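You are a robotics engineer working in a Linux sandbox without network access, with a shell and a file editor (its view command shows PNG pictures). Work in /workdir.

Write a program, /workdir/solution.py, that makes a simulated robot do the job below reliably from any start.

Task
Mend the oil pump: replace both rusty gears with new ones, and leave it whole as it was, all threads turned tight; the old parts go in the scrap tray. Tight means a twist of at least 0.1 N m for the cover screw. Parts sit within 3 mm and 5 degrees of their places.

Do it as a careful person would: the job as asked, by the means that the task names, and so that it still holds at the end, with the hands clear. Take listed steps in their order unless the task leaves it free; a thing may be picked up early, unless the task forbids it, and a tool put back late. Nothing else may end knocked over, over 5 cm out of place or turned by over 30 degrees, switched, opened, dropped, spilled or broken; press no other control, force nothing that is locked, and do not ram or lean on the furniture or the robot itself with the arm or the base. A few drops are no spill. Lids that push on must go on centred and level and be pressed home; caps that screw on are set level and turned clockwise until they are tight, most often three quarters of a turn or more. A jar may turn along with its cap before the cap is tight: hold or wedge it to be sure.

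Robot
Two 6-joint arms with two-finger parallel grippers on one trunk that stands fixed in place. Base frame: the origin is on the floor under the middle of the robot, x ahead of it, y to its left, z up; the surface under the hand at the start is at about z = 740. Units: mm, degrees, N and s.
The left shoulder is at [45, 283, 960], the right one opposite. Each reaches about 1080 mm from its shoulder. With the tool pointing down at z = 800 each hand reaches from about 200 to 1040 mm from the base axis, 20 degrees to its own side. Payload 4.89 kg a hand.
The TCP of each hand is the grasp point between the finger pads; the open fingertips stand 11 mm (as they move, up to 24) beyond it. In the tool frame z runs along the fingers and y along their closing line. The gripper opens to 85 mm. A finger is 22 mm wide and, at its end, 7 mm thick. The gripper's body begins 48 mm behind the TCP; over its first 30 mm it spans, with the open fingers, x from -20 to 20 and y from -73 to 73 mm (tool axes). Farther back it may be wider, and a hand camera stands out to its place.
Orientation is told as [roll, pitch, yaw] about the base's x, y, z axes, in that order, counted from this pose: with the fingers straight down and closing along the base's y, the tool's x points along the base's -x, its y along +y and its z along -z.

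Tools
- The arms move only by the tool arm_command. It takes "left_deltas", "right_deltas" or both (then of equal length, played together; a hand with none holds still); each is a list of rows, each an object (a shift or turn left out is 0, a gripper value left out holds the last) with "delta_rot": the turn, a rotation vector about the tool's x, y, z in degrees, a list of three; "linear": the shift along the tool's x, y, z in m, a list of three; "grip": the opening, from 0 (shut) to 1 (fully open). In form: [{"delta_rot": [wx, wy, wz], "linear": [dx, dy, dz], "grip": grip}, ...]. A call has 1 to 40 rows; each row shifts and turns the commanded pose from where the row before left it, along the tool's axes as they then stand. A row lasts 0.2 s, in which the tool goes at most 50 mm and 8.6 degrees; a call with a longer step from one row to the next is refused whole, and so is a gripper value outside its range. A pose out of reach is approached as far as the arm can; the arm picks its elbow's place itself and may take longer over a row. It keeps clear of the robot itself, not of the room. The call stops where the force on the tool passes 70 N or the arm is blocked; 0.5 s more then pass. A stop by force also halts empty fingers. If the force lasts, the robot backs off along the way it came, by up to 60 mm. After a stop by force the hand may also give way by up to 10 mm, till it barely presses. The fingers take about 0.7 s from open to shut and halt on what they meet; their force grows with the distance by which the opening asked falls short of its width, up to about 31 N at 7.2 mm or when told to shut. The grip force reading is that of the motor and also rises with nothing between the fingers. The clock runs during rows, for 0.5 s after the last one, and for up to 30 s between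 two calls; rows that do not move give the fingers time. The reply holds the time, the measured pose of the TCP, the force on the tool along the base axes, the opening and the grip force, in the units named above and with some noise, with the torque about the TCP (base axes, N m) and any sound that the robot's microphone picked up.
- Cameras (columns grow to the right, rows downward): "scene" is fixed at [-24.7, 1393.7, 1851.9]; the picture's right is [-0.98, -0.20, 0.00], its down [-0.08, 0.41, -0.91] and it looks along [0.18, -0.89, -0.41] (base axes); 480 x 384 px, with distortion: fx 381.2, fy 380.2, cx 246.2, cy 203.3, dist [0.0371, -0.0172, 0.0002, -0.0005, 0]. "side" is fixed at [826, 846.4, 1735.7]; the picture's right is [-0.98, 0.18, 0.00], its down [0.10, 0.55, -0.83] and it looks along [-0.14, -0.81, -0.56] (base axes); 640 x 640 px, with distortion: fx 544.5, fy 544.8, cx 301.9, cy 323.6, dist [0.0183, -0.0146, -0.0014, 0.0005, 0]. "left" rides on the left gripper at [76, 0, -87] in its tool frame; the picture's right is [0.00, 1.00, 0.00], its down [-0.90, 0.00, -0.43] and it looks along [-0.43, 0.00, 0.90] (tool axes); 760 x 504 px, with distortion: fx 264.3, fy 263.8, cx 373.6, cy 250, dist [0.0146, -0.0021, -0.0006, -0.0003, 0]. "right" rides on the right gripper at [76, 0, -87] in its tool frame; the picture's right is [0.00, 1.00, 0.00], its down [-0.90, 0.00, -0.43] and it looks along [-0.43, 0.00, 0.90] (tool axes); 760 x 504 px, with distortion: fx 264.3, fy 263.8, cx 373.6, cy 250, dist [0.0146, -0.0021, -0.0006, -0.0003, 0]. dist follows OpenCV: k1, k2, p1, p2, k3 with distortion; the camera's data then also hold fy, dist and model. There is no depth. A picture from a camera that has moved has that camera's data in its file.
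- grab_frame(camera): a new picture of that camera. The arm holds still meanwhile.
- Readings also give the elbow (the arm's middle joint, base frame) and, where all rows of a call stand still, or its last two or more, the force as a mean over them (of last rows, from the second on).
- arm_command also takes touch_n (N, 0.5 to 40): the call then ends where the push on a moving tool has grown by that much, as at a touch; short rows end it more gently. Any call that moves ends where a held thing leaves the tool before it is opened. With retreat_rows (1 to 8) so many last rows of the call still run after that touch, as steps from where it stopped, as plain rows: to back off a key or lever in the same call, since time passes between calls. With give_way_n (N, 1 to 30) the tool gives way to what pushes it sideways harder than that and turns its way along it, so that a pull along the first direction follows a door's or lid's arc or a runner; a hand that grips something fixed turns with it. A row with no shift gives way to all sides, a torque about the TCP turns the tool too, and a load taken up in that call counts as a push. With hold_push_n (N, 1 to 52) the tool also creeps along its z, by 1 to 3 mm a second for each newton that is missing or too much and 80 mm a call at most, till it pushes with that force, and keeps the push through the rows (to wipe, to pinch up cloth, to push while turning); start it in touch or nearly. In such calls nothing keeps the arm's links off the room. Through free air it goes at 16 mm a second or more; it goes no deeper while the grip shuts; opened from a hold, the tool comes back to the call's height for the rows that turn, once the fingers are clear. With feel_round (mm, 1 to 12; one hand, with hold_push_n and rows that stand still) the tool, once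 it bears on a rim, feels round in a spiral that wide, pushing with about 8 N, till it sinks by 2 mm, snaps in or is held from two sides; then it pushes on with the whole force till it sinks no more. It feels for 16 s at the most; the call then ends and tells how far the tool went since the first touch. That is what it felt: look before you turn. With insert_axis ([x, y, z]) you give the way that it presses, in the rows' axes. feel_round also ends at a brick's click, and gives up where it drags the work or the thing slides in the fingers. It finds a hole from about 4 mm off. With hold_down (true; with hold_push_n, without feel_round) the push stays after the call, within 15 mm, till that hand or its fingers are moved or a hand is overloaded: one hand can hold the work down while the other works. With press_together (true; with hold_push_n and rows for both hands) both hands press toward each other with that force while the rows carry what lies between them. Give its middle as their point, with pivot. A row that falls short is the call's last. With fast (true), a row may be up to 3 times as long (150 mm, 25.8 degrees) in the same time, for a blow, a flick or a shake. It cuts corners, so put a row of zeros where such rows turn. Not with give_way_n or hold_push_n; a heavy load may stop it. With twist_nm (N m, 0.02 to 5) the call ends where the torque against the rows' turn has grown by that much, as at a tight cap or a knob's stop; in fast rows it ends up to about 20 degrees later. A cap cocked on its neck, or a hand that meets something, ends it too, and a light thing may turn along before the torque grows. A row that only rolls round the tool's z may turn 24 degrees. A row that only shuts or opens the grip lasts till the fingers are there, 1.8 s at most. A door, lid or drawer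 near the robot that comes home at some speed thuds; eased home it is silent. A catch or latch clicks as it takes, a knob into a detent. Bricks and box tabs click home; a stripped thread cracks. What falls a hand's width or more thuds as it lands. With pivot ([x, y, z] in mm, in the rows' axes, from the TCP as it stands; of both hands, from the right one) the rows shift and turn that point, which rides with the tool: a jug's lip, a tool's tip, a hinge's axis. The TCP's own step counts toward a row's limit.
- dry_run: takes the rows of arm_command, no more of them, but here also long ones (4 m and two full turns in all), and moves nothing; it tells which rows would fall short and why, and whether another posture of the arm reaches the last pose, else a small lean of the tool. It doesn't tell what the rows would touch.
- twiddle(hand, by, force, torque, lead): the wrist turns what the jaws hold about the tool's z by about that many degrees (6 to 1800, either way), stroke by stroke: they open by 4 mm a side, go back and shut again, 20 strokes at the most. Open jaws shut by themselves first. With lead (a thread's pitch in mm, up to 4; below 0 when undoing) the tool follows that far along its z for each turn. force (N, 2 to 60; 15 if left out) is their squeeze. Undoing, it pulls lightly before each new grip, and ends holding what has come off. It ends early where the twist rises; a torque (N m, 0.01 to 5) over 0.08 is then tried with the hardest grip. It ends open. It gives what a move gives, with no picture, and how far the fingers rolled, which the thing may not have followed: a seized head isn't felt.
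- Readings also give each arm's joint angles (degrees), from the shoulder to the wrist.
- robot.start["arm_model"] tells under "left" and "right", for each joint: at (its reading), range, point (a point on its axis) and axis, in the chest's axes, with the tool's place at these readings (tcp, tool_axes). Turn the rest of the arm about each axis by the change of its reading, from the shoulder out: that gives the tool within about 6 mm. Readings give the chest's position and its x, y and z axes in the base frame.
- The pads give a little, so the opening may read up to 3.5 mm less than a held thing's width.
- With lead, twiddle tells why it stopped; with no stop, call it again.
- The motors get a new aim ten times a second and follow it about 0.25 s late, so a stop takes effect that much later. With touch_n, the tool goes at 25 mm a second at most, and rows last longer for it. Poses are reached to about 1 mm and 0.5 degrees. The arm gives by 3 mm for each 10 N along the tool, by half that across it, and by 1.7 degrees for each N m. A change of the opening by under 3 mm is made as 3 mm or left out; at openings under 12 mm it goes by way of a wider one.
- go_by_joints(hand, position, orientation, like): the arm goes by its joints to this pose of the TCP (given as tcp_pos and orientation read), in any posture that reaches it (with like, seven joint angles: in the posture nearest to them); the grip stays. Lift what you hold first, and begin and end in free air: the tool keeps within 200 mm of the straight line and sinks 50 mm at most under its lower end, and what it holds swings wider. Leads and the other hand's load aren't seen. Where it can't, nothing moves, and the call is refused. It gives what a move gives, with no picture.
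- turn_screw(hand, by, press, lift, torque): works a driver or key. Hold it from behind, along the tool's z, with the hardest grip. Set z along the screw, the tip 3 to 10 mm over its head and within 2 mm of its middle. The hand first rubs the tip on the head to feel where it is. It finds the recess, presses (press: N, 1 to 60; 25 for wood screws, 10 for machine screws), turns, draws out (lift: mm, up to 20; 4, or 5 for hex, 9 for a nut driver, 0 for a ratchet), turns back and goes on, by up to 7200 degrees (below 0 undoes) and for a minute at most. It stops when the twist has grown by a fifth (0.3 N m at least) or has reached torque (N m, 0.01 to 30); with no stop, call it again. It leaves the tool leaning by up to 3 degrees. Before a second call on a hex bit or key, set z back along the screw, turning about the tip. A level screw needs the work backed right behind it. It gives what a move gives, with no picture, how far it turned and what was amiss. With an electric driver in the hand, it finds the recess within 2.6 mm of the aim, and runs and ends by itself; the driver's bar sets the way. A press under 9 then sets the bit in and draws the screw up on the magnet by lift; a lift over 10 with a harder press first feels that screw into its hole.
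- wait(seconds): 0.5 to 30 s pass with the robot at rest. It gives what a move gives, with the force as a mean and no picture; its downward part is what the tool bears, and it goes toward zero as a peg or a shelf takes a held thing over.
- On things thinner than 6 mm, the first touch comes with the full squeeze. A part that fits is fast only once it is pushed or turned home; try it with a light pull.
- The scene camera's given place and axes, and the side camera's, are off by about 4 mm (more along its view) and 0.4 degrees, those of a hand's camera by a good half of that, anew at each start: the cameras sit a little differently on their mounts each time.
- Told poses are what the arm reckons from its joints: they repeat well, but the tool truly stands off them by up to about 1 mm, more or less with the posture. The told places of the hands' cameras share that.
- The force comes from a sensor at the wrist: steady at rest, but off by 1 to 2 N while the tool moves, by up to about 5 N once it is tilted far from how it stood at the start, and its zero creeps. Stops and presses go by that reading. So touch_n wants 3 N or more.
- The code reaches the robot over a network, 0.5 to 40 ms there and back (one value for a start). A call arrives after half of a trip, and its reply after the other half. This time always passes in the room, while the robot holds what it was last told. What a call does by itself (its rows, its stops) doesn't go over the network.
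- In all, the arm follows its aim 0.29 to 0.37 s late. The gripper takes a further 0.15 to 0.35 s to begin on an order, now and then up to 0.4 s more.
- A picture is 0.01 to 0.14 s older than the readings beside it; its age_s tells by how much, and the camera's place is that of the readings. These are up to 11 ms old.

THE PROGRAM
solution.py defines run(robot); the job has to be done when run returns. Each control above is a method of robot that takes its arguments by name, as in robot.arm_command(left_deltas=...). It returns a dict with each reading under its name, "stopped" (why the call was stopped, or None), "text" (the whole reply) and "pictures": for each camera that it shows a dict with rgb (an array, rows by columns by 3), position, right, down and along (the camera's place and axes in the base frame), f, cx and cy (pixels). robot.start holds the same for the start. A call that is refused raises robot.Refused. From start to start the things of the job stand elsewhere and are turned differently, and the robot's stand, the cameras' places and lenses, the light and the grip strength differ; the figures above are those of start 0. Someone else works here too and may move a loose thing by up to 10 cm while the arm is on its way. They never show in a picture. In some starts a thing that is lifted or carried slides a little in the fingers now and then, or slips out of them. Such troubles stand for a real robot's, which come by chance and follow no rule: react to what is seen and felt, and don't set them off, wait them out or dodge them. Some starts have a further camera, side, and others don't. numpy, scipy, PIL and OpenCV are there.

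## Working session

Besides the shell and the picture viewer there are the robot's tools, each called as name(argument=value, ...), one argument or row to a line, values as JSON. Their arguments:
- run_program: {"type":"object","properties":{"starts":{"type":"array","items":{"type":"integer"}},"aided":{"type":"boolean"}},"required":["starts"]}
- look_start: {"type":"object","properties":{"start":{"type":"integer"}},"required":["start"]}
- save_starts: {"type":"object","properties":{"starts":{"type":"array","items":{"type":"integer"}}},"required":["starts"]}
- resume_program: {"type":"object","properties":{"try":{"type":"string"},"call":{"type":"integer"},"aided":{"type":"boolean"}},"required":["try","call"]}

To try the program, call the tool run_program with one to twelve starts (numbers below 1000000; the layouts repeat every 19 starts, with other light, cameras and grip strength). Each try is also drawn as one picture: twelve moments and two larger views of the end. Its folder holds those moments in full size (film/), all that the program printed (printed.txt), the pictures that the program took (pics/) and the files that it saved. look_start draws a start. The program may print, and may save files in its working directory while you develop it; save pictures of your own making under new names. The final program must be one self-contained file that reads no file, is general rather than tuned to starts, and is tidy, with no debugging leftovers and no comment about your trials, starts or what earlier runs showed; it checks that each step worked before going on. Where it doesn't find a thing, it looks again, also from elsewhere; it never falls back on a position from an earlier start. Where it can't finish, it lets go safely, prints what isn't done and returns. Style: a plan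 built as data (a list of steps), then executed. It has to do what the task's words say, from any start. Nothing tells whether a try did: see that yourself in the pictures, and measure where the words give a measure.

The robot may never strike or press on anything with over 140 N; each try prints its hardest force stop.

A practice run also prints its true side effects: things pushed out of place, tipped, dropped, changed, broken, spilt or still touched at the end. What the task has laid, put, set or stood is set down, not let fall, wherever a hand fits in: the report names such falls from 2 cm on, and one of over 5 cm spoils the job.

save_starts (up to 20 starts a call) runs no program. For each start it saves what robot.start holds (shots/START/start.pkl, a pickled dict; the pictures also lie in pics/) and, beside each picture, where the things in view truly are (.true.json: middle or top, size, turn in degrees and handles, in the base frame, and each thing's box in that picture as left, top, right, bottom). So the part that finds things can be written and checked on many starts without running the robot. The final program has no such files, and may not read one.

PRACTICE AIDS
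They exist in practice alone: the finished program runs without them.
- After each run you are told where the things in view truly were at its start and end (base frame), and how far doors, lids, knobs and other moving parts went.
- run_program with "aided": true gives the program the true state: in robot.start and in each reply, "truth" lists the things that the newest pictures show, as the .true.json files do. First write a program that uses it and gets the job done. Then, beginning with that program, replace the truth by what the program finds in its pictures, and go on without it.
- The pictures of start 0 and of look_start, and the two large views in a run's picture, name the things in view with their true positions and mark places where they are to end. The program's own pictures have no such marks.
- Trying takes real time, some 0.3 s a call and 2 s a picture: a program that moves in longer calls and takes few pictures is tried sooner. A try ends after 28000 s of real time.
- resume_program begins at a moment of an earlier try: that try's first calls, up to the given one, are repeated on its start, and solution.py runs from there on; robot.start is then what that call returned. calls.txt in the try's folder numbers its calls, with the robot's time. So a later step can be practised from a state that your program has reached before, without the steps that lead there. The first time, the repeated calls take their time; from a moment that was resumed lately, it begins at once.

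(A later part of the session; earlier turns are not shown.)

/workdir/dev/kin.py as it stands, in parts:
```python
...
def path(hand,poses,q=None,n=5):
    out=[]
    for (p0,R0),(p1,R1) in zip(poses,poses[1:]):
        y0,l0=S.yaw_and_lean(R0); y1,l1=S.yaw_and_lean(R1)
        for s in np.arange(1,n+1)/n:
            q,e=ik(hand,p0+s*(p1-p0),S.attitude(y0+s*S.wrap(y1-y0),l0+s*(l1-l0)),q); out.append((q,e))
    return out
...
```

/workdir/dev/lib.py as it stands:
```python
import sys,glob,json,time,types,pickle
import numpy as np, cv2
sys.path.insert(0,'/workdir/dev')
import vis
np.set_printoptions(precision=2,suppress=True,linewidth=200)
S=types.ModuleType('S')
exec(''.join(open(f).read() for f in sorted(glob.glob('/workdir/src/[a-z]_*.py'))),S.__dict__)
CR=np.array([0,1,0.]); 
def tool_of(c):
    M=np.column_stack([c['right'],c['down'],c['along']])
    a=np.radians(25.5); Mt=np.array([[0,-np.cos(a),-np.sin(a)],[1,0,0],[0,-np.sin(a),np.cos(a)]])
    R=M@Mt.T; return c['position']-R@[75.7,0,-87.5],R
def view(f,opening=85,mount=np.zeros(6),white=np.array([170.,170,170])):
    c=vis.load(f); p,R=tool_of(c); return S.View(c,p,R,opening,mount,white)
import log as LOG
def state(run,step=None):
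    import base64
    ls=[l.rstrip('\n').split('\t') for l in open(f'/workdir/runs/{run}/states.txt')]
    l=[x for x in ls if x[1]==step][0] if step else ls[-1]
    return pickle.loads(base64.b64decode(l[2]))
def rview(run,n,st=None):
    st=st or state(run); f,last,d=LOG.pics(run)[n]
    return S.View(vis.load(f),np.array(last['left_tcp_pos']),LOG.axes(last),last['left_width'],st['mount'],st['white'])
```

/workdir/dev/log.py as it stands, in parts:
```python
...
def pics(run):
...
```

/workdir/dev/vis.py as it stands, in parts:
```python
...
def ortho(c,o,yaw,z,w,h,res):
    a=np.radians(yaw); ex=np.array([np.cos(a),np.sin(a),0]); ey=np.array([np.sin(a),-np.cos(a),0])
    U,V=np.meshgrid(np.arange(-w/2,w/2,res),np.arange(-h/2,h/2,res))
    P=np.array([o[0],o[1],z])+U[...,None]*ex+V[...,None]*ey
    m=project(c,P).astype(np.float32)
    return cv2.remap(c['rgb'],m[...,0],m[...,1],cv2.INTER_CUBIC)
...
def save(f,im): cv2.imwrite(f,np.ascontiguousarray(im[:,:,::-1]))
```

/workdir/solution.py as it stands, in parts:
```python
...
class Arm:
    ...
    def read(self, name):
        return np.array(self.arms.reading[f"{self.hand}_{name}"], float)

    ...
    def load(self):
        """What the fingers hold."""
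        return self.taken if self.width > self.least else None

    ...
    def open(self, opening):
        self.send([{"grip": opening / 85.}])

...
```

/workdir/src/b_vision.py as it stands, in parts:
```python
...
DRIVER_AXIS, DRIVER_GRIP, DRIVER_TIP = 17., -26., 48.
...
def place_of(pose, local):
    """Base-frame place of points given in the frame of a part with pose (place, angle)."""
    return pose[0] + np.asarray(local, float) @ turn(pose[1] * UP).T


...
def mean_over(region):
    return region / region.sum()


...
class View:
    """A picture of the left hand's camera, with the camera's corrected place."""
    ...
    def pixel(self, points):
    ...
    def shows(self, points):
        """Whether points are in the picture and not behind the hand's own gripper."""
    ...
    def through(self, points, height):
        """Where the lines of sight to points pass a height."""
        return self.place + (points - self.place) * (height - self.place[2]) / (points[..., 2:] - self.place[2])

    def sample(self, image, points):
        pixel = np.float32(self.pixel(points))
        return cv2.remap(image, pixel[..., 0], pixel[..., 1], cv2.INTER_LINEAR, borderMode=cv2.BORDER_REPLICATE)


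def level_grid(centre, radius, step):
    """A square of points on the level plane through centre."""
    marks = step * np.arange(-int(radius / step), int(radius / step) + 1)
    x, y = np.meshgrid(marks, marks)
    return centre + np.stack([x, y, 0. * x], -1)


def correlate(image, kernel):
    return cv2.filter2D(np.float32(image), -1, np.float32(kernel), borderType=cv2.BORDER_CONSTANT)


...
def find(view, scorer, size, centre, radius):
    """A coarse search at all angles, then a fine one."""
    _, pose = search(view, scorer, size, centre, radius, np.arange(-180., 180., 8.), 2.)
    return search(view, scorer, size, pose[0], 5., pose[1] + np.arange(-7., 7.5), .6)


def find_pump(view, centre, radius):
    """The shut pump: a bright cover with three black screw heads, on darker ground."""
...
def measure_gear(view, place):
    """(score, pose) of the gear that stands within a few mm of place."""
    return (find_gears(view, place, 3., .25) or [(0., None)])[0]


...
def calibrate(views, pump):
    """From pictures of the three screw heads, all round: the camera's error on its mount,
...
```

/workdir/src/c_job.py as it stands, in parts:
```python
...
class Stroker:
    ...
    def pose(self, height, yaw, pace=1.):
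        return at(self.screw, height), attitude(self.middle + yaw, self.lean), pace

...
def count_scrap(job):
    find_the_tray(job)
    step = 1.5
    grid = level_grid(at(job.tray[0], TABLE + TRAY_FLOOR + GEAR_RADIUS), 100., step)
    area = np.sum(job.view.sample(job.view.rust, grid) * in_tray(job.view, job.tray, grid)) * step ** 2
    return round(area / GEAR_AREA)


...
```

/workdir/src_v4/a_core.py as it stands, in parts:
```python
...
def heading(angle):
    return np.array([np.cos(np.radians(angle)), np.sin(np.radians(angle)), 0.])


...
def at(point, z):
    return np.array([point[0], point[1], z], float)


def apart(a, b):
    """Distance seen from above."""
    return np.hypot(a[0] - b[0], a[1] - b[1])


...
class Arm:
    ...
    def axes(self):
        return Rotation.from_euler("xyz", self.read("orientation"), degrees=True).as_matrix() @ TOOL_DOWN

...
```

```bash
cd /workdir && cat > /tmp/w.py <<'EOF'
import sys; sys.path.insert(0,'/workdir/dev')
from lib import *
from multiprocessing import Pool
def job(r):
    v=view(r+'/pics/002_left.png')
    s,p=S.find_pump(v,np.array([740,20,807.]),250.)
    w=np.median(v.sample(v.rgb,S.place_of(p,S.level_grid(S.ORIGIN,14.,2.))),(0,1))
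    g=S.level_grid(S.at(p[0],740),130.,2.)
    px=v.sample(v.rgb,g)[v.shows(g)]
    br=np.log(px[:,2]+5)-np.log(px[:,0]+5)
    sel=(br>np.percentile(br,60))
    bench=np.median(px[sel],0)
    grip=np.median(v.rgb[430:500].reshape(-1,3)[v.rgb[430:500].mean(2).ravel()<np.percentile(v.rgb[430:500].mean(2),50)],0)
    o=vis.ortho(v.picture,p[0],p[1],745,200,160,1)
    return r,s,w,bench/w,grip/w,np.median(px,0)/w,o
rs=[r for r in sorted(glob.glob('/workdir/runs/03[2]*'))+sorted(glob.glob('/workdir/runs/02[89]*'))]
O=[]
for r,s,w,b,g,m,o in Pool(2).map(job,rs):
    print(r[-3:],'%.2f'%s,w.round(),'bench',b,'grip',g,'median',m); O.append(o)
vis.save('/tmp/m.png',np.vstack([np.hstack(O[i:i+6]) for i in range(0,36,6)]))
EOF
python3 /tmp/w.py
```

```text
200 0.51 [185. 179. 176.] bench [0.5 0.5 0.6] grip [0.1 0.1 0.1] median [0.5 0.5 0.6]
201 0.46 [141. 139. 139.] bench [0.5 0.6 0.8] grip [0.1 0.1 0.1] median [0.5 0.6 0.7]
202 0.51 [198. 199. 200.] bench [0.5 0.5 0.6] grip [0.1 0.1 0.1] median [0.5 0.5 0.6]
203 0.46 [134. 128. 125.] bench [0.5 0.6 0.7] grip [0.1 0.1 0.1] median [0.5 0.6 0.7]
204 0.55 [210. 215. 223.] bench [0.4 0.5 0.6] grip [0.1 0.1 0.1] median [0.4 0.5 0.6]
205 0.52 [180. 187. 198.] bench [0.4 0.5 0.6] grip [0.1 0.1 0.1] median [0.5 0.5 0.6]
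206 0.52 [175. 168. 172.] bench [0.5 0.5 0.6] grip [0.1 0.1 0.1] median [0.5 0.5 0.6]
207 0.53 [182. 174. 167.] bench [0.4 0.5 0.6] grip [0.1 0.1 0.1] median [0.4 0.5 0.6]
208 0.48 [143. 142. 140.] bench [0.5 0.5 0.6] grip [0.1 0.1 0.1] median [0.5 0.5 0.6]
209 0.53 [205. 200. 198.] bench [0.4 0.5 0.6] grip [0.1 0.1 0.1] median [0.5 0.5 0.6]
210 0.51 [173. 172. 172.] bench [0.5 0.5 0.6] grip [0.1 0.1 0.1] median [0.5 0.5 0.6]
211 0.44 [254. 254. 254.] bench [0.7 0.7 0.9] grip [0.2 0.2 0.2] median [0.7 0.7 0.8]
115 0.48 [138. 135. 132.] bench [0.5 0.6 0.7] grip [0.1 0.1 0.1] median [0.5 0.5 0.6]
116 0.48 [136. 149. 163.] bench [0.5 0.6 0.7] grip [0.2 0.2 0.2] median [0.5 0.6 0.7]
118 0.54 [169. 173. 184.] bench [0.4 0.5 0.6] grip [0.1 0.1 0.1] median [0.4 0.5 0.6]
121 0.51 [183. 163. 156.] bench [0.4 0.5 0.6] grip [0.1 0.1 0.1] median [0.5 0.5 0.6]
123 0.50 [210. 204. 205.] bench [0.5 0.6 0.7] grip [0.1 0.1 0.1] median [0.5 0.6 0.7]
126 0.50 [158. 159. 158.] bench [0.4 0.5 0.6] grip [0.1 0.1 0.1] median [0.4 0.5 0.6]
127 0.50 [167. 165. 165.] bench [0.4 0.5 0.6] grip [0.1 0.1 0.1] median [0.5 0.5 0.6]
128 0.53 [179. 175. 179.] bench [0.4 0.5 0.6] grip [0.1 0.1 0.1] median [0.5 0.5 0.6]
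129 0.53 [192. 186. 184.] bench [0.4 0.5 0.6] grip [0.1 0.1 0.1] median [0.4 0.5 0.5]
130 0.52 [160. 160. 158.] bench [0.5 0.5 0.6] grip [0.1 0.1 0.1] median [0.5 0.5 0.5]
131 0.54 [221. 224. 228.] bench [0.4 0.5 0.6] grip [0.1 0.1 0.1] median [0.5 0.5 0.6]
132 0.50 [173. 172. 167.] bench [0.4 0.5 0.6] grip [0.1 0.1 0.1] median [0.5 0.5 0.6]
144 0.49 [157. 150. 146.] bench [0.5 0.6 0.7] grip [0.1 0.1 0.1] median [0.5 0.6 0.7]
145 0.50 [156. 160. 171.] bench [0.4 0.5 0.6] grip [0.1 0.1 0.1] median [0.4 0.5 0.6]
146 0.49 [156. 155. 155.] bench [0.5 0.5 0.7] grip [0.1 0.1 0.1] median [0.5 0.5 0.6]
147 0.52 [164. 160. 154.] bench [0.4 0.5 0.6] grip [0.1 0.1 0.1] median [0.5 0.5 0.5]
148 0.53 [183. 182. 185.] bench [0.4 0.4 0.5] grip [0.1 0.1 0.1] median [0.4 0.5 0.5]
149 0.53 [186. 183. 186.] bench [0.5 0.5 0.7] grip [0.1 0.1 0.1] median [0.5 0.5 0.6]
150 0.54 [187. 179. 173.] bench [0.4 0.5 0.6] grip [0.1 0.1 0.1] median [0.4 0.5 0.5]
151 0.48 [157. 163. 165.] bench [0.5 0.6 0.7] grip [0.1 0.1 0.1] median [0.5 0.5 0.6]
152 0.52 [166. 166. 171.] bench [0.4 0.5 0.6] grip [0.1 0.1 0.1] median [0.4 0.5 0.6]
153 0.53 [190. 191. 195.] bench [0.4 0.5 0.6] grip [0.1 0.1 0.1] median [0.5 0.5 0.6]
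154 0.47 [146. 143. 140.] bench [0.5 0.6 0.7] grip [0.1 0.1 0.1] median [0.5 0.6 0.7]
155 0.48 [154. 153. 153.] bench [0.5 0.6 0.7] grip [0.1 0.1 0.1] median [0.5 0.6 0.7]
```

View /tmp/m.png

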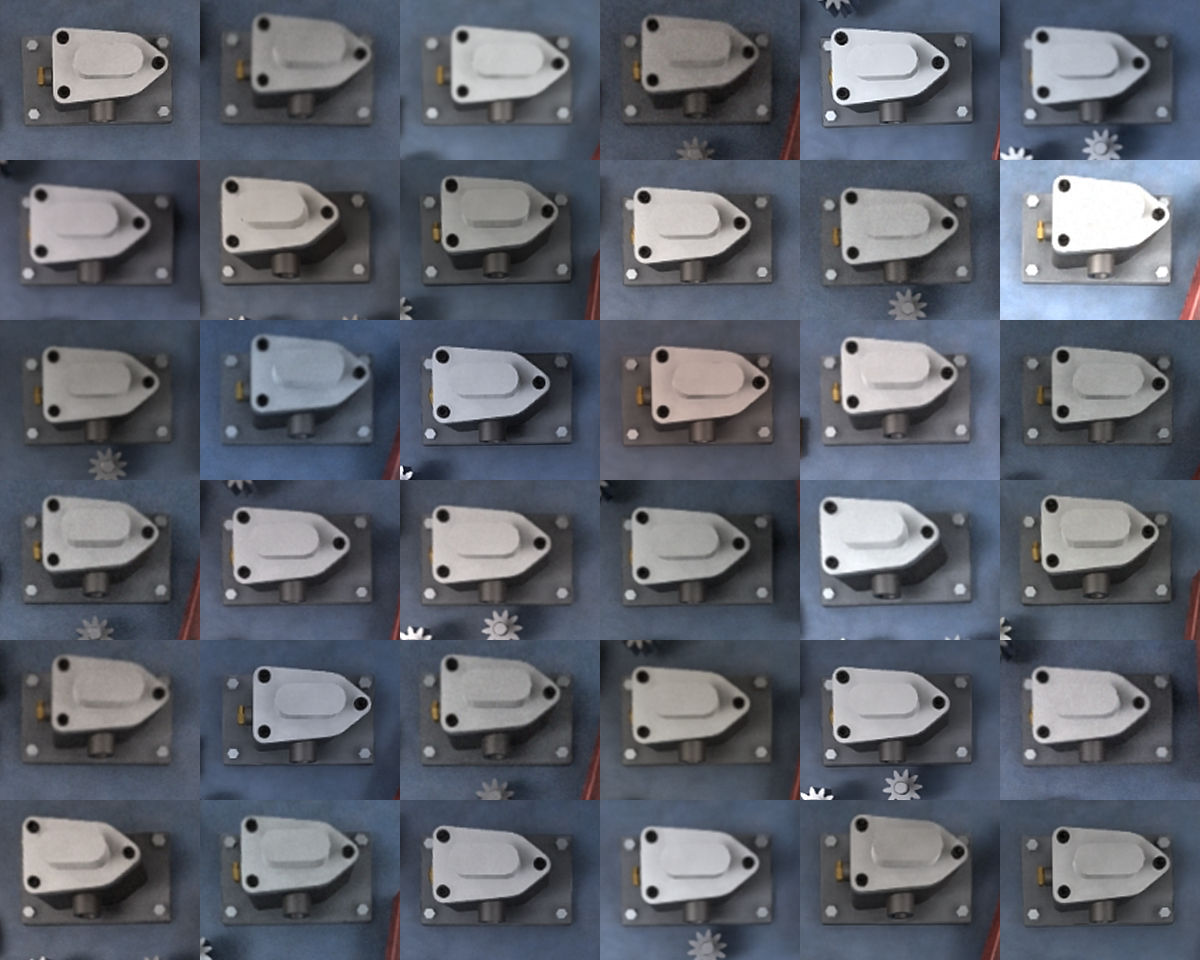

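```bash
cd /workdir && cat > /tmp/w.py <<'EOF'
import sys; sys.path.insert(0,'/workdir/dev')
from lib import *
np.set_printoptions(precision=3)
from multiprocessing import Pool
def job(r):
    v=view(r+'/pics/002_left.png')
    s,p=S.find_pump(v,np.array([740,20,807.]),250.)
    w=np.median(v.sample(v.rgb,S.place_of(p,S.level_grid(S.ORIGIN,14.,2.))),(0,1))
    g=np.array([[[x,y,0.] for x in np.arange(-52,53,2.)] for y in np.arange(-40,-33,1.)])
    b=np.median(v.sample(v.rgb,S.place_of((S.at(p[0],745),p[1]),g)),(0,1))
    return r,s,w,b/w
rs=[r for r in sorted(glob.glob('/workdir/runs/03[2]*'))+sorted(glob.glob('/workdir/runs/02[89]*'))]
A=[]
for r,s,w,b in Pool(2).map(job,rs):
    print(r[-3:],w.round(),b.round(2),'%.2f %.2f'%(np.log(b[2]/b[0]),np.log(b[1]/b[0])),end=' | ')
    if not r.endswith('211'): A.append([b.mean(),np.log(b[2]/b[0]),np.log(b[1]/b[0])])
print(np.mean(A,0),np.std(A,0))
EOF
python3 /tmp/w.py
```

```text
200 [185. 179. 176.] [0.46 0.47 0.48] 0.04 0.02 | 201 [141. 139. 139.] [0.47 0.48 0.51] 0.07 0.03 | 202 [198. 199. 200.] [0.46 0.47 0.48] 0.05 0.01 | 203 [134. 128. 125.] [0.45 0.46 0.49] 0.08 0.02 | 204 [210. 215. 223.] [0.46 0.46 0.49] 0.05 0.01 | 205 [180. 187. 198.] [0.45 0.46 0.49] 0.07 0.02 | 206 [175. 168. 172.] [0.46 0.46 0.48] 0.04 0.01 | 207 [182. 174. 167.] [0.45 0.46 0.47] 0.05 0.01 | 208 [143. 142. 140.] [0.46 0.48 0.5 ] 0.08 0.03 | 209 [205. 200. 198.] [0.48 0.48 0.5 ] 0.03 0.00 | 210 [173. 172. 172.] [0.46 0.47 0.48] 0.04 0.01 | 211 [254. 254. 254.] [0.64 0.65 0.66] 0.03 0.01 | 115 [138. 135. 132.] [0.45 0.45 0.46] 0.03 0.01 | 116 [136. 149. 163.] [0.48 0.5  0.52] 0.09 0.04 | 118 [169. 173. 184.] [0.44 0.45 0.48] 0.07 0.02 | 121 [183. 163. 156.] [0.46 0.46 0.48] 0.04 0.01 | 123 [210. 204. 205.] [0.49 0.5  0.53] 0.08 0.02 | 126 [158. 159.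 158.] [0.43 0.44 0.46] 0.06 0.02 | 127 [167. 165. 165.] [0.41 0.42 0.44] 0.07 0.02 | 128 [179. 175. 179.] [0.46 0.47 0.49] 0.05 0.01 | 129 [192. 186. 184.] [0.45 0.45 0.47] 0.04 0.01 | 130 [160. 160. 158.] [0.46 0.47 0.48] 0.03 0.01 | 131 [221. 224. 228.] [0.47 0.48 0.51] 0.08 0.02 | 132 [173. 172. 167.] [0.46 0.47 0.49] 0.06 0.02 | 144 [157. 150. 146.] [0.46 0.47 0.49] 0.07 0.03 | 145 [156. 160. 171.] [0.44 0.44 0.46] 0.05 0.01 | 146 [156. 155. 155.] [0.44 0.45 0.47] 0.06 0.01 | 147 [164. 160. 154.] [0.47 0.47 0.48] 0.02 0.00 | 148 [183. 182. 185.] [0.43 0.44 0.45] 0.05 0.02 | 149 [186. 183. 186.] [0.47 0.48 0.5 ] 0.06 0.02 | 150 [187. 179. 173.] [0.41 0.42 0.44] 0.07 0.02 | 151 [157. 163. 165.] [0.45 0.46 0.48] 0.07 0.02 | 152 [166. 166. 171.] [0.43 0.44 0.46] 0.06 0.02 | 153 [190. 191. 195.] [0.45 0.45 0.46] 0.03 0.00 | 154 [146. 143. 140.] [0.49 0.5  0.53] 0.08 0.03 | 155 [154. 153. 153.] [0.48 0.49 0.5 ] 0.04 0.02 | [0.467 0.056 0.016] [0.019 0.018 0.008]
```

```bash
cd /workdir && cat > dev/record.py <<'EOF'
"""record.py PREFIX : replay dev runs, record the finder calls with their views -> /tmp/rec/RUN.pkl"""
import sys,os,types; sys.path.insert(0,'/workdir/dev')
from lib import *
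from multiprocessing import Pool
NAMES='find_pump find_driver find_tray find_cover find_tip find_new_gear seated_gear fit_outline calibrate free_ground find_lying_gear'.split()
class End(BaseException): pass
def one(run):
    src=open(f'/workdir/runs/{run}/solution.py').read().split("\n_FIRST,_STATE")[0]
    g={}; exec(src,g); L=LOG.load(run); P=LOG.pics(run); rec=[]
    class R:
        Refused=type('Refused',(Exception,),{}); start=pickle.load(open('/workdir/shots/0/start.pkl','rb')); i=0
        def nxt(s,name):
            if s.i>=len(L) or L[s.i]['call']!=name: raise End
            d=dict(L[s.i]); s.i+=1; d['text']='\n'.join(d['text']); return d
        def arm_command(s,**k): return s.nxt('arm_command')
        def grab_frame(s,**k):
            d=s.nxt('grab_frame'); p=vis.load(P[d['n']][0]); p['file']=P[d['n']][0]; p['truth']=d['truth']; p['n']=d['n']; d['pictures']={'left':p}; return d
    r=R(); depth=[0]
    def pack(v): return dict(pic={k:x for k,x in v.picture.items() if k!='rgb'},tool=v.tool,opening=v.opening,mount=J[0].mount.copy())
    J=[]; init=g['Job'].__init__
    def i2(s,rb): init(s,rb); J.append(s)
    g['Job'].__init__=i2
    def wrap(n):
        f=g[n]
        def h(v,*a):
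            pv=[pack(x) for x in v] if n=='calibrate' else pack(v)
            out=f(v,*a); rec.append((n,pv,a,out)); return out
        g[n]=h
    for n in NAMES: wrap(n)
    f0=g['count_scrap']
    def cs(job):
        out=f0(job); rec.append(('count_scrap',pack(job.view),(job.tray,),out)); return out
    g['count_scrap']=cs; g['print']=lambda *a:None
    try: g['run'](r)
    except End: pass
    os.makedirs('/workdir/rec',exist_ok=True); pickle.dump((J[0].white,J[0].pump,rec),open(f'/workdir/rec/{run}.pkl','wb'))
    return run,r.i,len(L),len(rec)
if __name__=='__main__':
    for x in Pool(2).imap(one,[r.split('/')[-1] for r in sorted(glob.glob('/workdir/runs/'+sys.argv[1]+'*'))]): print(*x,flush=True)
EOF
time python3 dev/record.py 028
```

```text
028_start115 368 368 48
028_start116 385 385 50
028_start118 381 381 49
028_start121 374 374 51
028_start123 362 362 47
028_start126 375 375 48
028_start127 407 407 47
028_start128 387 387 51
028_start129 370 370 47
028_start130 383 383 55
028_start131 367 367 49
028_start132 374 374 48
real	1m18.996s
user	2m30.061s
sys	0m1.153s
```

```bash
cd /workdir && cat > dev/t_expo.py <<'EOF'
"""t_expo.py LEVELS NAMES [PREFIX]: the finders on recorded views, with the exposure changed so that the cover would read LEVEL"""
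import sys; sys.path.insert(0,'/workdir/dev')
from lib import *
from multiprocessing import Pool
cv2.setNumThreads(1)
LEAST=dict(find_pump=.3,find_driver=.5,find_tray=.5,find_cover=.4,find_tip=.4,find_new_gear=.5)
def mk(pv,gain,white,blur=0):
    p=dict(pv['pic']); im=np.float32(cv2.imread(p['file'])[:,:,::-1])*gain
    if blur: im=cv2.GaussianBlur(im,(0,0),blur)
    p['rgb']=np.uint8(np.clip(im,0,255)); return S.View(p,*pv['tool'],pv['opening'],pv['mount'],white)
def one(a):
    f,level,names=a; white,pump,rec=pickle.load(open(f,'rb')); run=f[-7:-4]
    blur=0
    if 'b' in level: level,blur=level.split('b'); blur=float(blur)
    gain=float(level)/white.mean() if float(level) else 1.
    w=white*gain if w_true else np.minimum(white*gain,254)
    if w.max()>240 and w_true: w=w*np.random.RandomState(int(run)).normal(1,.04)*np.exp(np.random.RandomState(int(run)+1).normal(0,.02)*np.array([-.5,0,.5]))
    out=[]
    for n,pv,args,res in rec:
        if n=='calibrate':
            if n in names:
                m,p,s=S.calibrate([mk(x,gain,w,blur) for x in pv],*args); out.append((n,1,s,S.apart(p[0],res[1][0]),abs(p[1]-res[1][1]),run,0))
            continue
        k=pv['pic']['n']
        if n=='free_ground' and 'neg' in names:
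            v=mk(pv,gain,w,blur); c=v.through(v.place+v.axes@[0,-.3,1.],757.)
            for m in ('find_driver','find_cover'):
                if m in names: out.append((m,0,getattr(S,m)(v,S.at(c,757. if 'dri' in m else 748.),220.)[0],0,0,run,k))
        if n not in names: continue
        v=mk(pv,gain,w,blur)
        if n=='count_scrap':
            job=types.SimpleNamespace(view=v,tray=args[0]); S.find_the_tray=lambda job:None; S.round=lambda x:x
            c=S.count_scrap(job); del S.round; out.append((n,1,c/max(res,1),abs(c-res),0,run,k)); continue
        r=getattr(S,n)(v,*args)
        if n=='free_ground': out.append((n,1,r.sum()/max(res.sum(),1),(r&~res).sum()/max(res.sum(),1),0,run,k))
        elif n=='seated_gear':
            s=S.measure_gear(v,*args)[0]
            out.append((n,1,s,S.apart(r[0],res[0]) if r else 99,abs(S.wrap(r[1]-res[1],36)) if r else 0,run,k) if res else (n,0,s if r else 0.,0,0,run,k))
        elif n=='fit_outline': out.append((n,1,r[1],S.apart(r[0][0],res[0][0]),abs(r[0][1]-res[0][1]),run,k))
        elif n=='find_tip': out.append((n,1,r[0],S.apart(r[1],res[1]),0,run,k))
        elif res[0]>LEAST[n]: out.append((n,1,r[0],S.apart(r[1][0],res[1][0]) if r[1] else 99,abs(S.wrap(r[1][1]-res[1][1],{'find_tray':180,'find_new_gear':36}.get(n,360))) if r[1] else 0,run,k))
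        else: out.append((n,0,r[0],0,0,run,k))
    return out
w_true=True
if __name__=='__main__':
    names=sys.argv[2].split(',')
    if 'clip' in names: w_true=False
    if 'all' in names: names+='find_pump find_driver find_tray find_cover find_tip find_new_gear seated_gear fit_outline calibrate free_ground count_scrap neg'.split()
    fs=sorted(glob.glob('/workdir/rec/'+(sys.argv[3] if len(sys.argv)>3 else '')+'*.pkl'))
    with Pool(2) as pool:
        for level in sys.argv[1].split(','):
            O=sum(pool.map(one,[(f,level,names) for f in fs],1),[]); print('== level',level)
            for n in dict.fromkeys(o[0] for o in O):
                P=[o for o in O if o[0]==n and o[1]]; N=[o for o in O if o[0]==n and not o[1]]
                lo=sorted(P,key=lambda o:o[2]); far=max(P,key=lambda o:o[3]); ang=max(P,key=lambda o:o[4])
                print('%-14s n %3d score %.2f(%s:%d) %.2f %.2f %.2f  off %.2f max %.2f(%s:%d) ang %.1f'%(n,len(P),lo[0][2],lo[0][5],lo[0][6],lo[len(lo)//10][2],lo[len(lo)//2][2],lo[-1][2],np.median([o[3] for o in P]),far[3],far[5],far[6],ang[4]),
                      'neg %d: %.2f max %.2f(%s:%d)'%((len(N),np.median([o[2] for o in N]))+tuple(max(N,key=lambda o:o[2])[i] for i in (2,5,6))) if N else '',flush=True)
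EOF
time python3 dev/t_expo.py 0,355 all
```

```text
== level 0
find_pump      n  44 score 0.31(131:220) 0.35 0.51 0.56  off 0.00 max 0.00(115:2) ang 0.0 neg 4: 0.28 max 0.29(132:226)
calibrate      n  12 score 0.11(131:0) 0.12 0.17 0.22  off 0.00 max 0.00(115:0) ang 0.0 
find_driver    n  37 score 0.68(128:12) 0.76 0.84 0.89  off 0.00 max 0.00(115:12) ang 0.0 neg 47: 0.32 max 0.46(121:135)
find_tip       n 111 score 0.67(132:99) 0.69 0.73 0.78  off 0.00 max 0.00(115:41) ang 0.0 
seated_gear    n  56 score 0.67(132:177) 0.68 0.78 0.84  off 0.00 max 0.00(115:159) ang 0.0 neg 72: 0.00 max 0.00(115:131)
find_cover     n  24 score 0.90(127:218) 0.91 0.92 0.94  off 0.00 max 0.00(115:151) ang 0.0 neg 47: 0.35 max 0.54(116:131)
free_ground    n  47 score 0.00(115:135) 0.00 1.00 1.00  off 0.00 max 0.00(115:133) ang 0.0 
find_tray      n  74 score 0.52(126:174) 0.52 0.97 0.97  off 0.00 max 0.00(115:155) ang 0.0 neg 10: 0.25 max 0.39(128:156)
count_scrap    n  24 score 0.83(116:166) 0.85 0.96 1.02  off 0.04 max 0.30(131:184) ang 0.0 
find_new_gear  n  50 score 0.52(116:208) 0.66 0.73 0.84  off 0.00 max 0.00(115:187) ang 0.0 neg 13: 0.00 max 0.33(130:201)
fit_outline    n  12 score 0.63(129:226) 0.65 0.74 0.88  off 0.00 max 0.00(115:228) ang 0.0 
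== level 355
find_pump      n  44 score 0.22(126:224) 0.25 0.36 0.42  off 0.60 max 9.95(131:2) ang 149.0 neg 4: 0.21 max 0.23(132:226)
calibrate      n  12 score 0.13(131:0) 0.15 0.20 0.26  off 0.03 max 0.05(123:0) ang 0.1 
find_driver    n  37 score 0.32(130:12) 0.37 0.52 0.60  off 1.72 max 199.67(130:12) ang 120.0 neg 47: 0.32 max 0.46(121:135)
find_tip       n 111 score 0.42(116:272) 0.56 0.72 0.86  off 0.76 max 9.23(116:287) ang 0.0 
seated_gear    n  56 score 0.66(132:177) 0.67 0.78 0.84  off 0.00 max 0.25(115:159) ang 0.1 neg 72: 0.00 max 0.00(115:131)
find_cover     n  24 score 0.53(116:227) 0.54 0.91 0.93  off 0.00 max 108.64(121:223) ang 179.0 neg 47: 0.53 max 0.62(128:136)
free_ground    n  47 score 0.00(115:135) 0.00 0.61 1.56  off 0.00 max 0.56(121:131) ang 0.0 
find_tray      n  74 score 0.51(132:169) 0.52 0.93 0.97  off 0.00 max 1.34(132:158) ang 4.0 neg 10: 0.27 max 0.38(128:156)
count_scrap    n  24 score 0.73(116:166) 0.81 0.94 1.04  off 0.07 max 0.48(116:179) ang 0.0 
find_new_gear  n  50 score 0.57(116:210) 0.64 0.72 0.84  off 0.00 max 135.09(126:184) ang 16.3 neg 13: 0.00 max 0.33(130:201)
fit_outline    n  12 score 0.52(129:226) 0.53 0.61 0.83  off 0.46 max 2.05(116:234) ang 2.4 
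real	4m14.571s
user	8m5.307s
sys	0m2.525s
```

```bash
cd /workdir && cat > dev/t_drv2.py <<'EOF'
import sys; sys.path.insert(0,'/workdir/dev')
from t_expo import *
def cases():
    C=[]
    for f in sorted(glob.glob('/workdir/rec/*.pkl')):
        white,pump,rec=pickle.load(open(f,'rb')); run=f[-7:-4]; k=0
        for n,pv,args,res in rec:
            if n=='find_driver' and res[0]>.5: C.append((run,pv,white,res[1],True))
            if n=='free_ground' and k<2: k+=1; C.append((run,pv,white,None,True))
    for r in sorted(glob.glob('/workdir/runs/029*')+glob.glob('/workdir/runs/030*')):
        run=r.split('/')[-1]; st=state(run)
        for n,(f,last,d) in LOG.pics(run).items():
            t=[t for t in d['truth'] if 'driver' in t[0]]
            if n>25 and t and abs(t[0][1][2]-757)<7 and any(w.startswith('pick_up_driver') for w in d['where']):
                p=vis.load(f); p.pop('rgb'); p.update(file=f,n=n)
                pv=dict(pic=p,tool=(np.array(last['left_tcp_pos']),LOG.axes(last)),opening=last['left_width'],mount=st['mount'])
                if mk(pv,1,st['white']).shows(np.array(t[0][1])+S.heading(t[0][2])*np.array([[-45],[0],[40]])).all(): C.append((run[-3:],pv,st['white'],(S.at(t[0][1],757),t[0][2]),True))
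    for n in ('014','019','027','029','032','037','039','451','456','458','469','473','475','477','479'):
        f=f'/workdir/runs/032_start211/pics/{n}_left.png'; p=vis.load(f); p.pop('rgb'); p.update(file=f,n=int(n))
        C.append(('211',dict(pic=p,tool=tool_of(p),opening=85 if n=='014' else 47,mount=np.zeros(6)),np.array([357.,357,348]),(np.array([746,62,757.]),-115.) if n<'460' else None,False))
    return C
def ev(a):
    (run,pv,white,pose,synth),level=a
    gain=level/white.mean() if level else 1.
    v=mk(pv,gain,white*gain)
    c=pose[0] if pose else S.at(v.through(v.place+v.axes@[0,-.3,1.],757.),757.)
    s,p=S.find_driver(v,c,110. if pose else 220.)
    return run,pv['pic']['n'],pose is not None,s,(S.apart(p[0],pose[0]),abs(S.wrap(p[1]-pose[1]))) if pose else p
if __name__=='__main__':
    C=cases()
    if len(sys.argv)>2: exec(open(sys.argv[2]).read(),S.__dict__)
    with Pool(2) as pool:
        for level in map(int,sys.argv[1].split(',')):
            O=pool.map(ev,[(c,level) for c in C if c[4] or not level],2)
            for name,Q in (('syn',[o for o in O if o[0]!='211']),('211',[o for o in O if o[0]=='211'])):
                if not Q: continue
                P=sorted([o for o in Q if o[2]],key=lambda o:o[3]); N=sorted([o for o in Q if not o[2]],key=lambda o:-o[3])
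                print(level,name,'pos',len(P),*['%.2f(%s:%d)'%(o[3],o[0],o[1]) for o in P[:4]],'med %.2f'%P[len(P)//2][3],'wrong',[(o[0],o[1],round(o[4][0])) for o in P if o[4][0]>7 or o[4][1]>8],'| neg',len(N),*['%.2f(%s:%d)'%(o[3],o[0],o[1]) for o in N[:3]],'med %.2f'%N[len(N)//2][3],flush=True)
EOF
cat > /tmp/v1.py <<'EOF'
def find_driver(view, centre, radius):
    burnt = np.clip((view.rgb.min(2) - 205.) / 30., 0, 1) * (view.rgb.max(2) > 248.)
    def scorer(sample):
        yellow, black, ground = sample(view.yellow), sample(view.black), sample(np.minimum(view.blue + view.red + burnt, 1), 5.5)
        pale = np.maximum(yellow, .7 * sample(burnt))

        def score(x, y):
            half = np.interp(x, [-51., -48., -43., -24., -9., 5.], [0., 11., 17., 17., 13., 13.], left=-1, right=-1)
            body = abs(y) < half
            cap, collar, handle = body & (x < -43.), body & (x > -9.), body & (x >= -43.) & (x <= -9.)
            around = ~body & (x > -58.) & (x < 12.) & (abs(y) < 24.)
            front = (x > 14.) & (x < DRIVER_TIP - 3.)
            ends = correlate(pale, mean_over(cap) / 3 + mean_over(collar) / 1.5) - correlate(yellow, .7 * mean_over(handle) + .7 * mean_over(around))
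            grip = correlate(black, mean_over(handle) - .6 * mean_over(around))
            shaft = correlate(ground, mean_over(front & (abs(abs(y) - 8.) < 3.)) - mean_over(front & (abs(y) < 2.5)))
            return np.cbrt(np.maximum(ends, 0) * np.maximum(grip, 0) * (.15 + .85 * np.maximum(shaft, 0)))
        return score
    return find(view, scorer, 62., centre, radius)
EOF
time python3 dev/t_drv2.py 0,270,355; python3 dev/t_drv2.py 0,270,355 /tmp/v1.py
```

```text
0 syn pos 41 0.48(115:45) 0.61(115:47) 0.68(128:12) 0.73(116:12) med 0.84 wrong [('115', 45, 15)] | neg 23 0.33(121:129) 0.33(129:129) 0.32(132:138) med 0.32
0 211 pos 10 0.42(211:14) 0.44(211:32) 0.44(211:456) 0.46(211:37) med 0.53 wrong [('211', 32, 98)] | neg 5 0.43(211:479) 0.41(211:475) 0.36(211:477) med 0.36
270 syn pos 41 0.39(116:12) 0.46(116:384) 0.47(115:45) 0.50(116:14) med 0.64 wrong [('115', 45, 15)] | neg 23 0.35(121:131) 0.34(121:129) 0.33(129:129) med 0.32
355 syn pos 41 0.31(130:12) 0.38(128:12) 0.38(116:12) 0.39(116:384) med 0.52 wrong [('116', 12, 9), ('115', 45, 42)] | neg 23 0.40(121:129) 0.33(121:131) 0.32(129:129) med 0.31
0 syn pos 41 0.50(115:45) 0.62(115:47) 0.69(128:12) 0.74(116:12) med 0.85 wrong [('115', 45, 15)] | neg 23 0.51(123:132) 0.35(121:129) 0.35(129:129) med 0.30
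0 211 pos 10 0.55(211:32) 0.69(211:14) 0.70(211:456) 0.72(211:37) med 0.77 wrong [] | neg 5 0.68(211:477) 0.46(211:479) 0.46(211:475) med 0.46
270 syn pos 41 0.49(115:45) 0.62(115:47) 0.65(116:12) 0.67(116:384) med 0.77 wrong [('115', 45, 15)] | neg 23 0.55(116:129) 0.55(116:131) 0.54(131:134) med 0.52
355 syn pos 41 0.56(116:12) 0.57(115:45) 0.58(115:47) 0.60(128:12) med 0.75 wrong [('115', 45, 41)] | neg 23 0.58(129:131) 0.58(129:129) 0.56(118:136) med 0.51
real	1m4.885s
user	2m3.781s
sys	0m1.574s
```

```bash
cd /workdir && cat > /tmp/w.py <<'EOF'
import sys; sys.path.insert(0,'/workdir/dev')
from t_drv2 import *
exec(open('/tmp/v1.py').read(),S.__dict__)
C=cases(); ims=[]
for run,n,level in (('123',132,0),('211',477,0),('116',129,270),('129',131,355),('131',134,270),('211',479,0)):
    c=[c for c in C if c[0]==run and c[1]['pic']['n']==n][0]
    o=ev((c,level)); g=level/c[2].mean() if level else 1; v=mk(c[1],g,c[2]*g); im=v.picture['rgb'].copy()
    a,b=v.pixel(S.place_of(o[4],[[-51,0,0],[48,0,0]])).astype(int); cv2.arrowedLine(im,tuple(a),tuple(b),(255,0,255),1); ims.append(im)
vis.save('/tmp/m.png',cv2.resize(np.vstack([np.hstack(ims[:3]),np.hstack(ims[3:])]),None,fx=.7,fy=.7,interpolation=cv2.INTER_AREA))
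EOF
python3 /tmp/w.py
```

```text
(no output)
```

View /tmp/m.png

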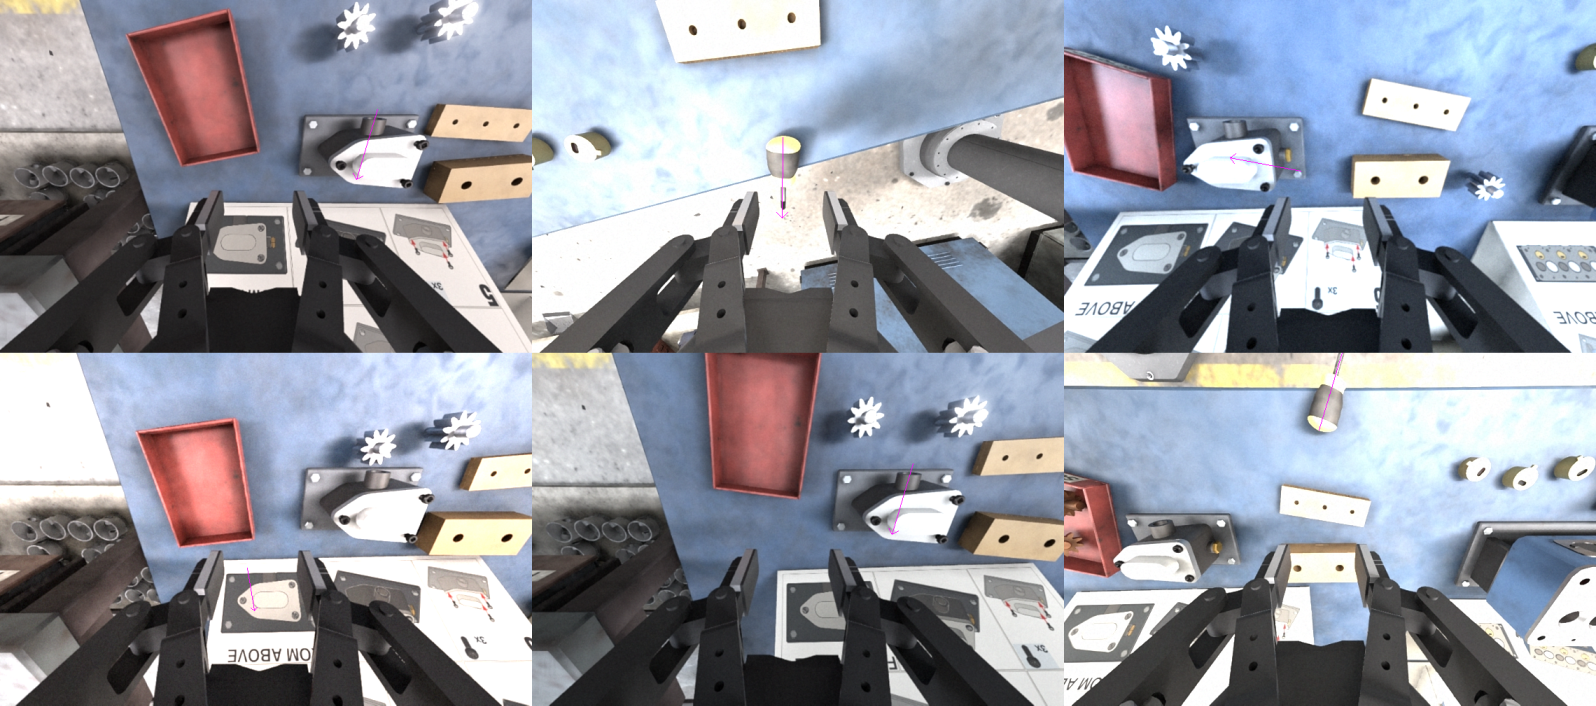

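```bash
cd /workdir && cat > /tmp/v2.py <<'EOF'
def find_driver(view, centre, radius):
    burnt = np.clip((view.rgb.min(2) - 205.) / 30., 0, 1) * (view.rgb.max(2) > 248.)
    def scorer(sample):
        yellow, black, ground = sample(view.yellow), sample(view.black), sample(np.minimum(view.blue + view.red + burnt, 1), 5.5)
        pale = np.maximum(yellow, .6 * sample(burnt))

        def score(x, y):
            half = np.interp(x, [-51., -48., -43., -24., -9., 5.], [0., 11., 17., 17., 13., 13.], left=-1, right=-1)
            body = abs(y) < half
            cap, collar, handle = body & (x < -43.), body & (x > -9.), body & (x >= -43.) & (x <= -9.)
            around = ~body & (x > -58.) & (x < 12.) & (abs(y) < 24.)
            front = (x > 14.) & (x < DRIVER_TIP - 3.)
            ends = correlate(pale, mean_over(cap) / 3 + mean_over(collar) / 1.5) - correlate(yellow, .7 * mean_over(handle) + .7 * mean_over(around))
            grip = correlate(black, mean_over(handle) - mean_over(around))
            shaft = correlate(ground, mean_over(front & (abs(abs(y) - 8.) < 3.)) - mean_over(front & (abs(y) < 2.5)))
            return np.cbrt(np.maximum(ends, 0) * np.maximum(grip, 0) * (.08 + .92 * np.maximum(shaft, 0)))
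        return score
    return find(view, scorer, 62., centre, radius)
EOF
sed -i "s/('014','019','027','029','032','037','039','451','456','458','469','473','475','477','479')/('014','019','027','029','032','037','039','451','456','458','469','473')/" dev/t_drv2.py
python3 dev/t_drv2.py 0,120,270,355 /tmp/v2.py
```

```text
0 syn pos 41 0.48(115:45) 0.61(115:47) 0.67(128:12) 0.72(116:12) med 0.84 wrong [('115', 45, 15)] | neg 23 0.45(123:132) 0.31(121:129) 0.29(129:129) med 0.24
0 211 pos 10 0.50(211:32) 0.65(211:14) 0.65(211:456) 0.68(211:37) med 0.73 wrong [] | neg 2 0.42(211:469) 0.34(211:473) med 0.34
120 syn pos 41 0.48(115:45) 0.60(115:47) 0.67(128:12) 0.72(116:12) med 0.84 wrong [('115', 45, 15)] | neg 23 0.30(121:129) 0.29(129:129) 0.29(126:130) med 0.23
270 syn pos 41 0.47(115:45) 0.60(115:47) 0.61(116:12) 0.63(116:384) med 0.74 wrong [('115', 45, 15)] | neg 23 0.48(116:131) 0.48(131:134) 0.48(116:129) med 0.45
355 syn pos 41 0.50(116:12) 0.54(115:45) 0.55(115:47) 0.56(128:12) med 0.70 wrong [('115', 45, 41)] | neg 23 0.51(129:129) 0.50(129:131) 0.48(118:136) med 0.45
```

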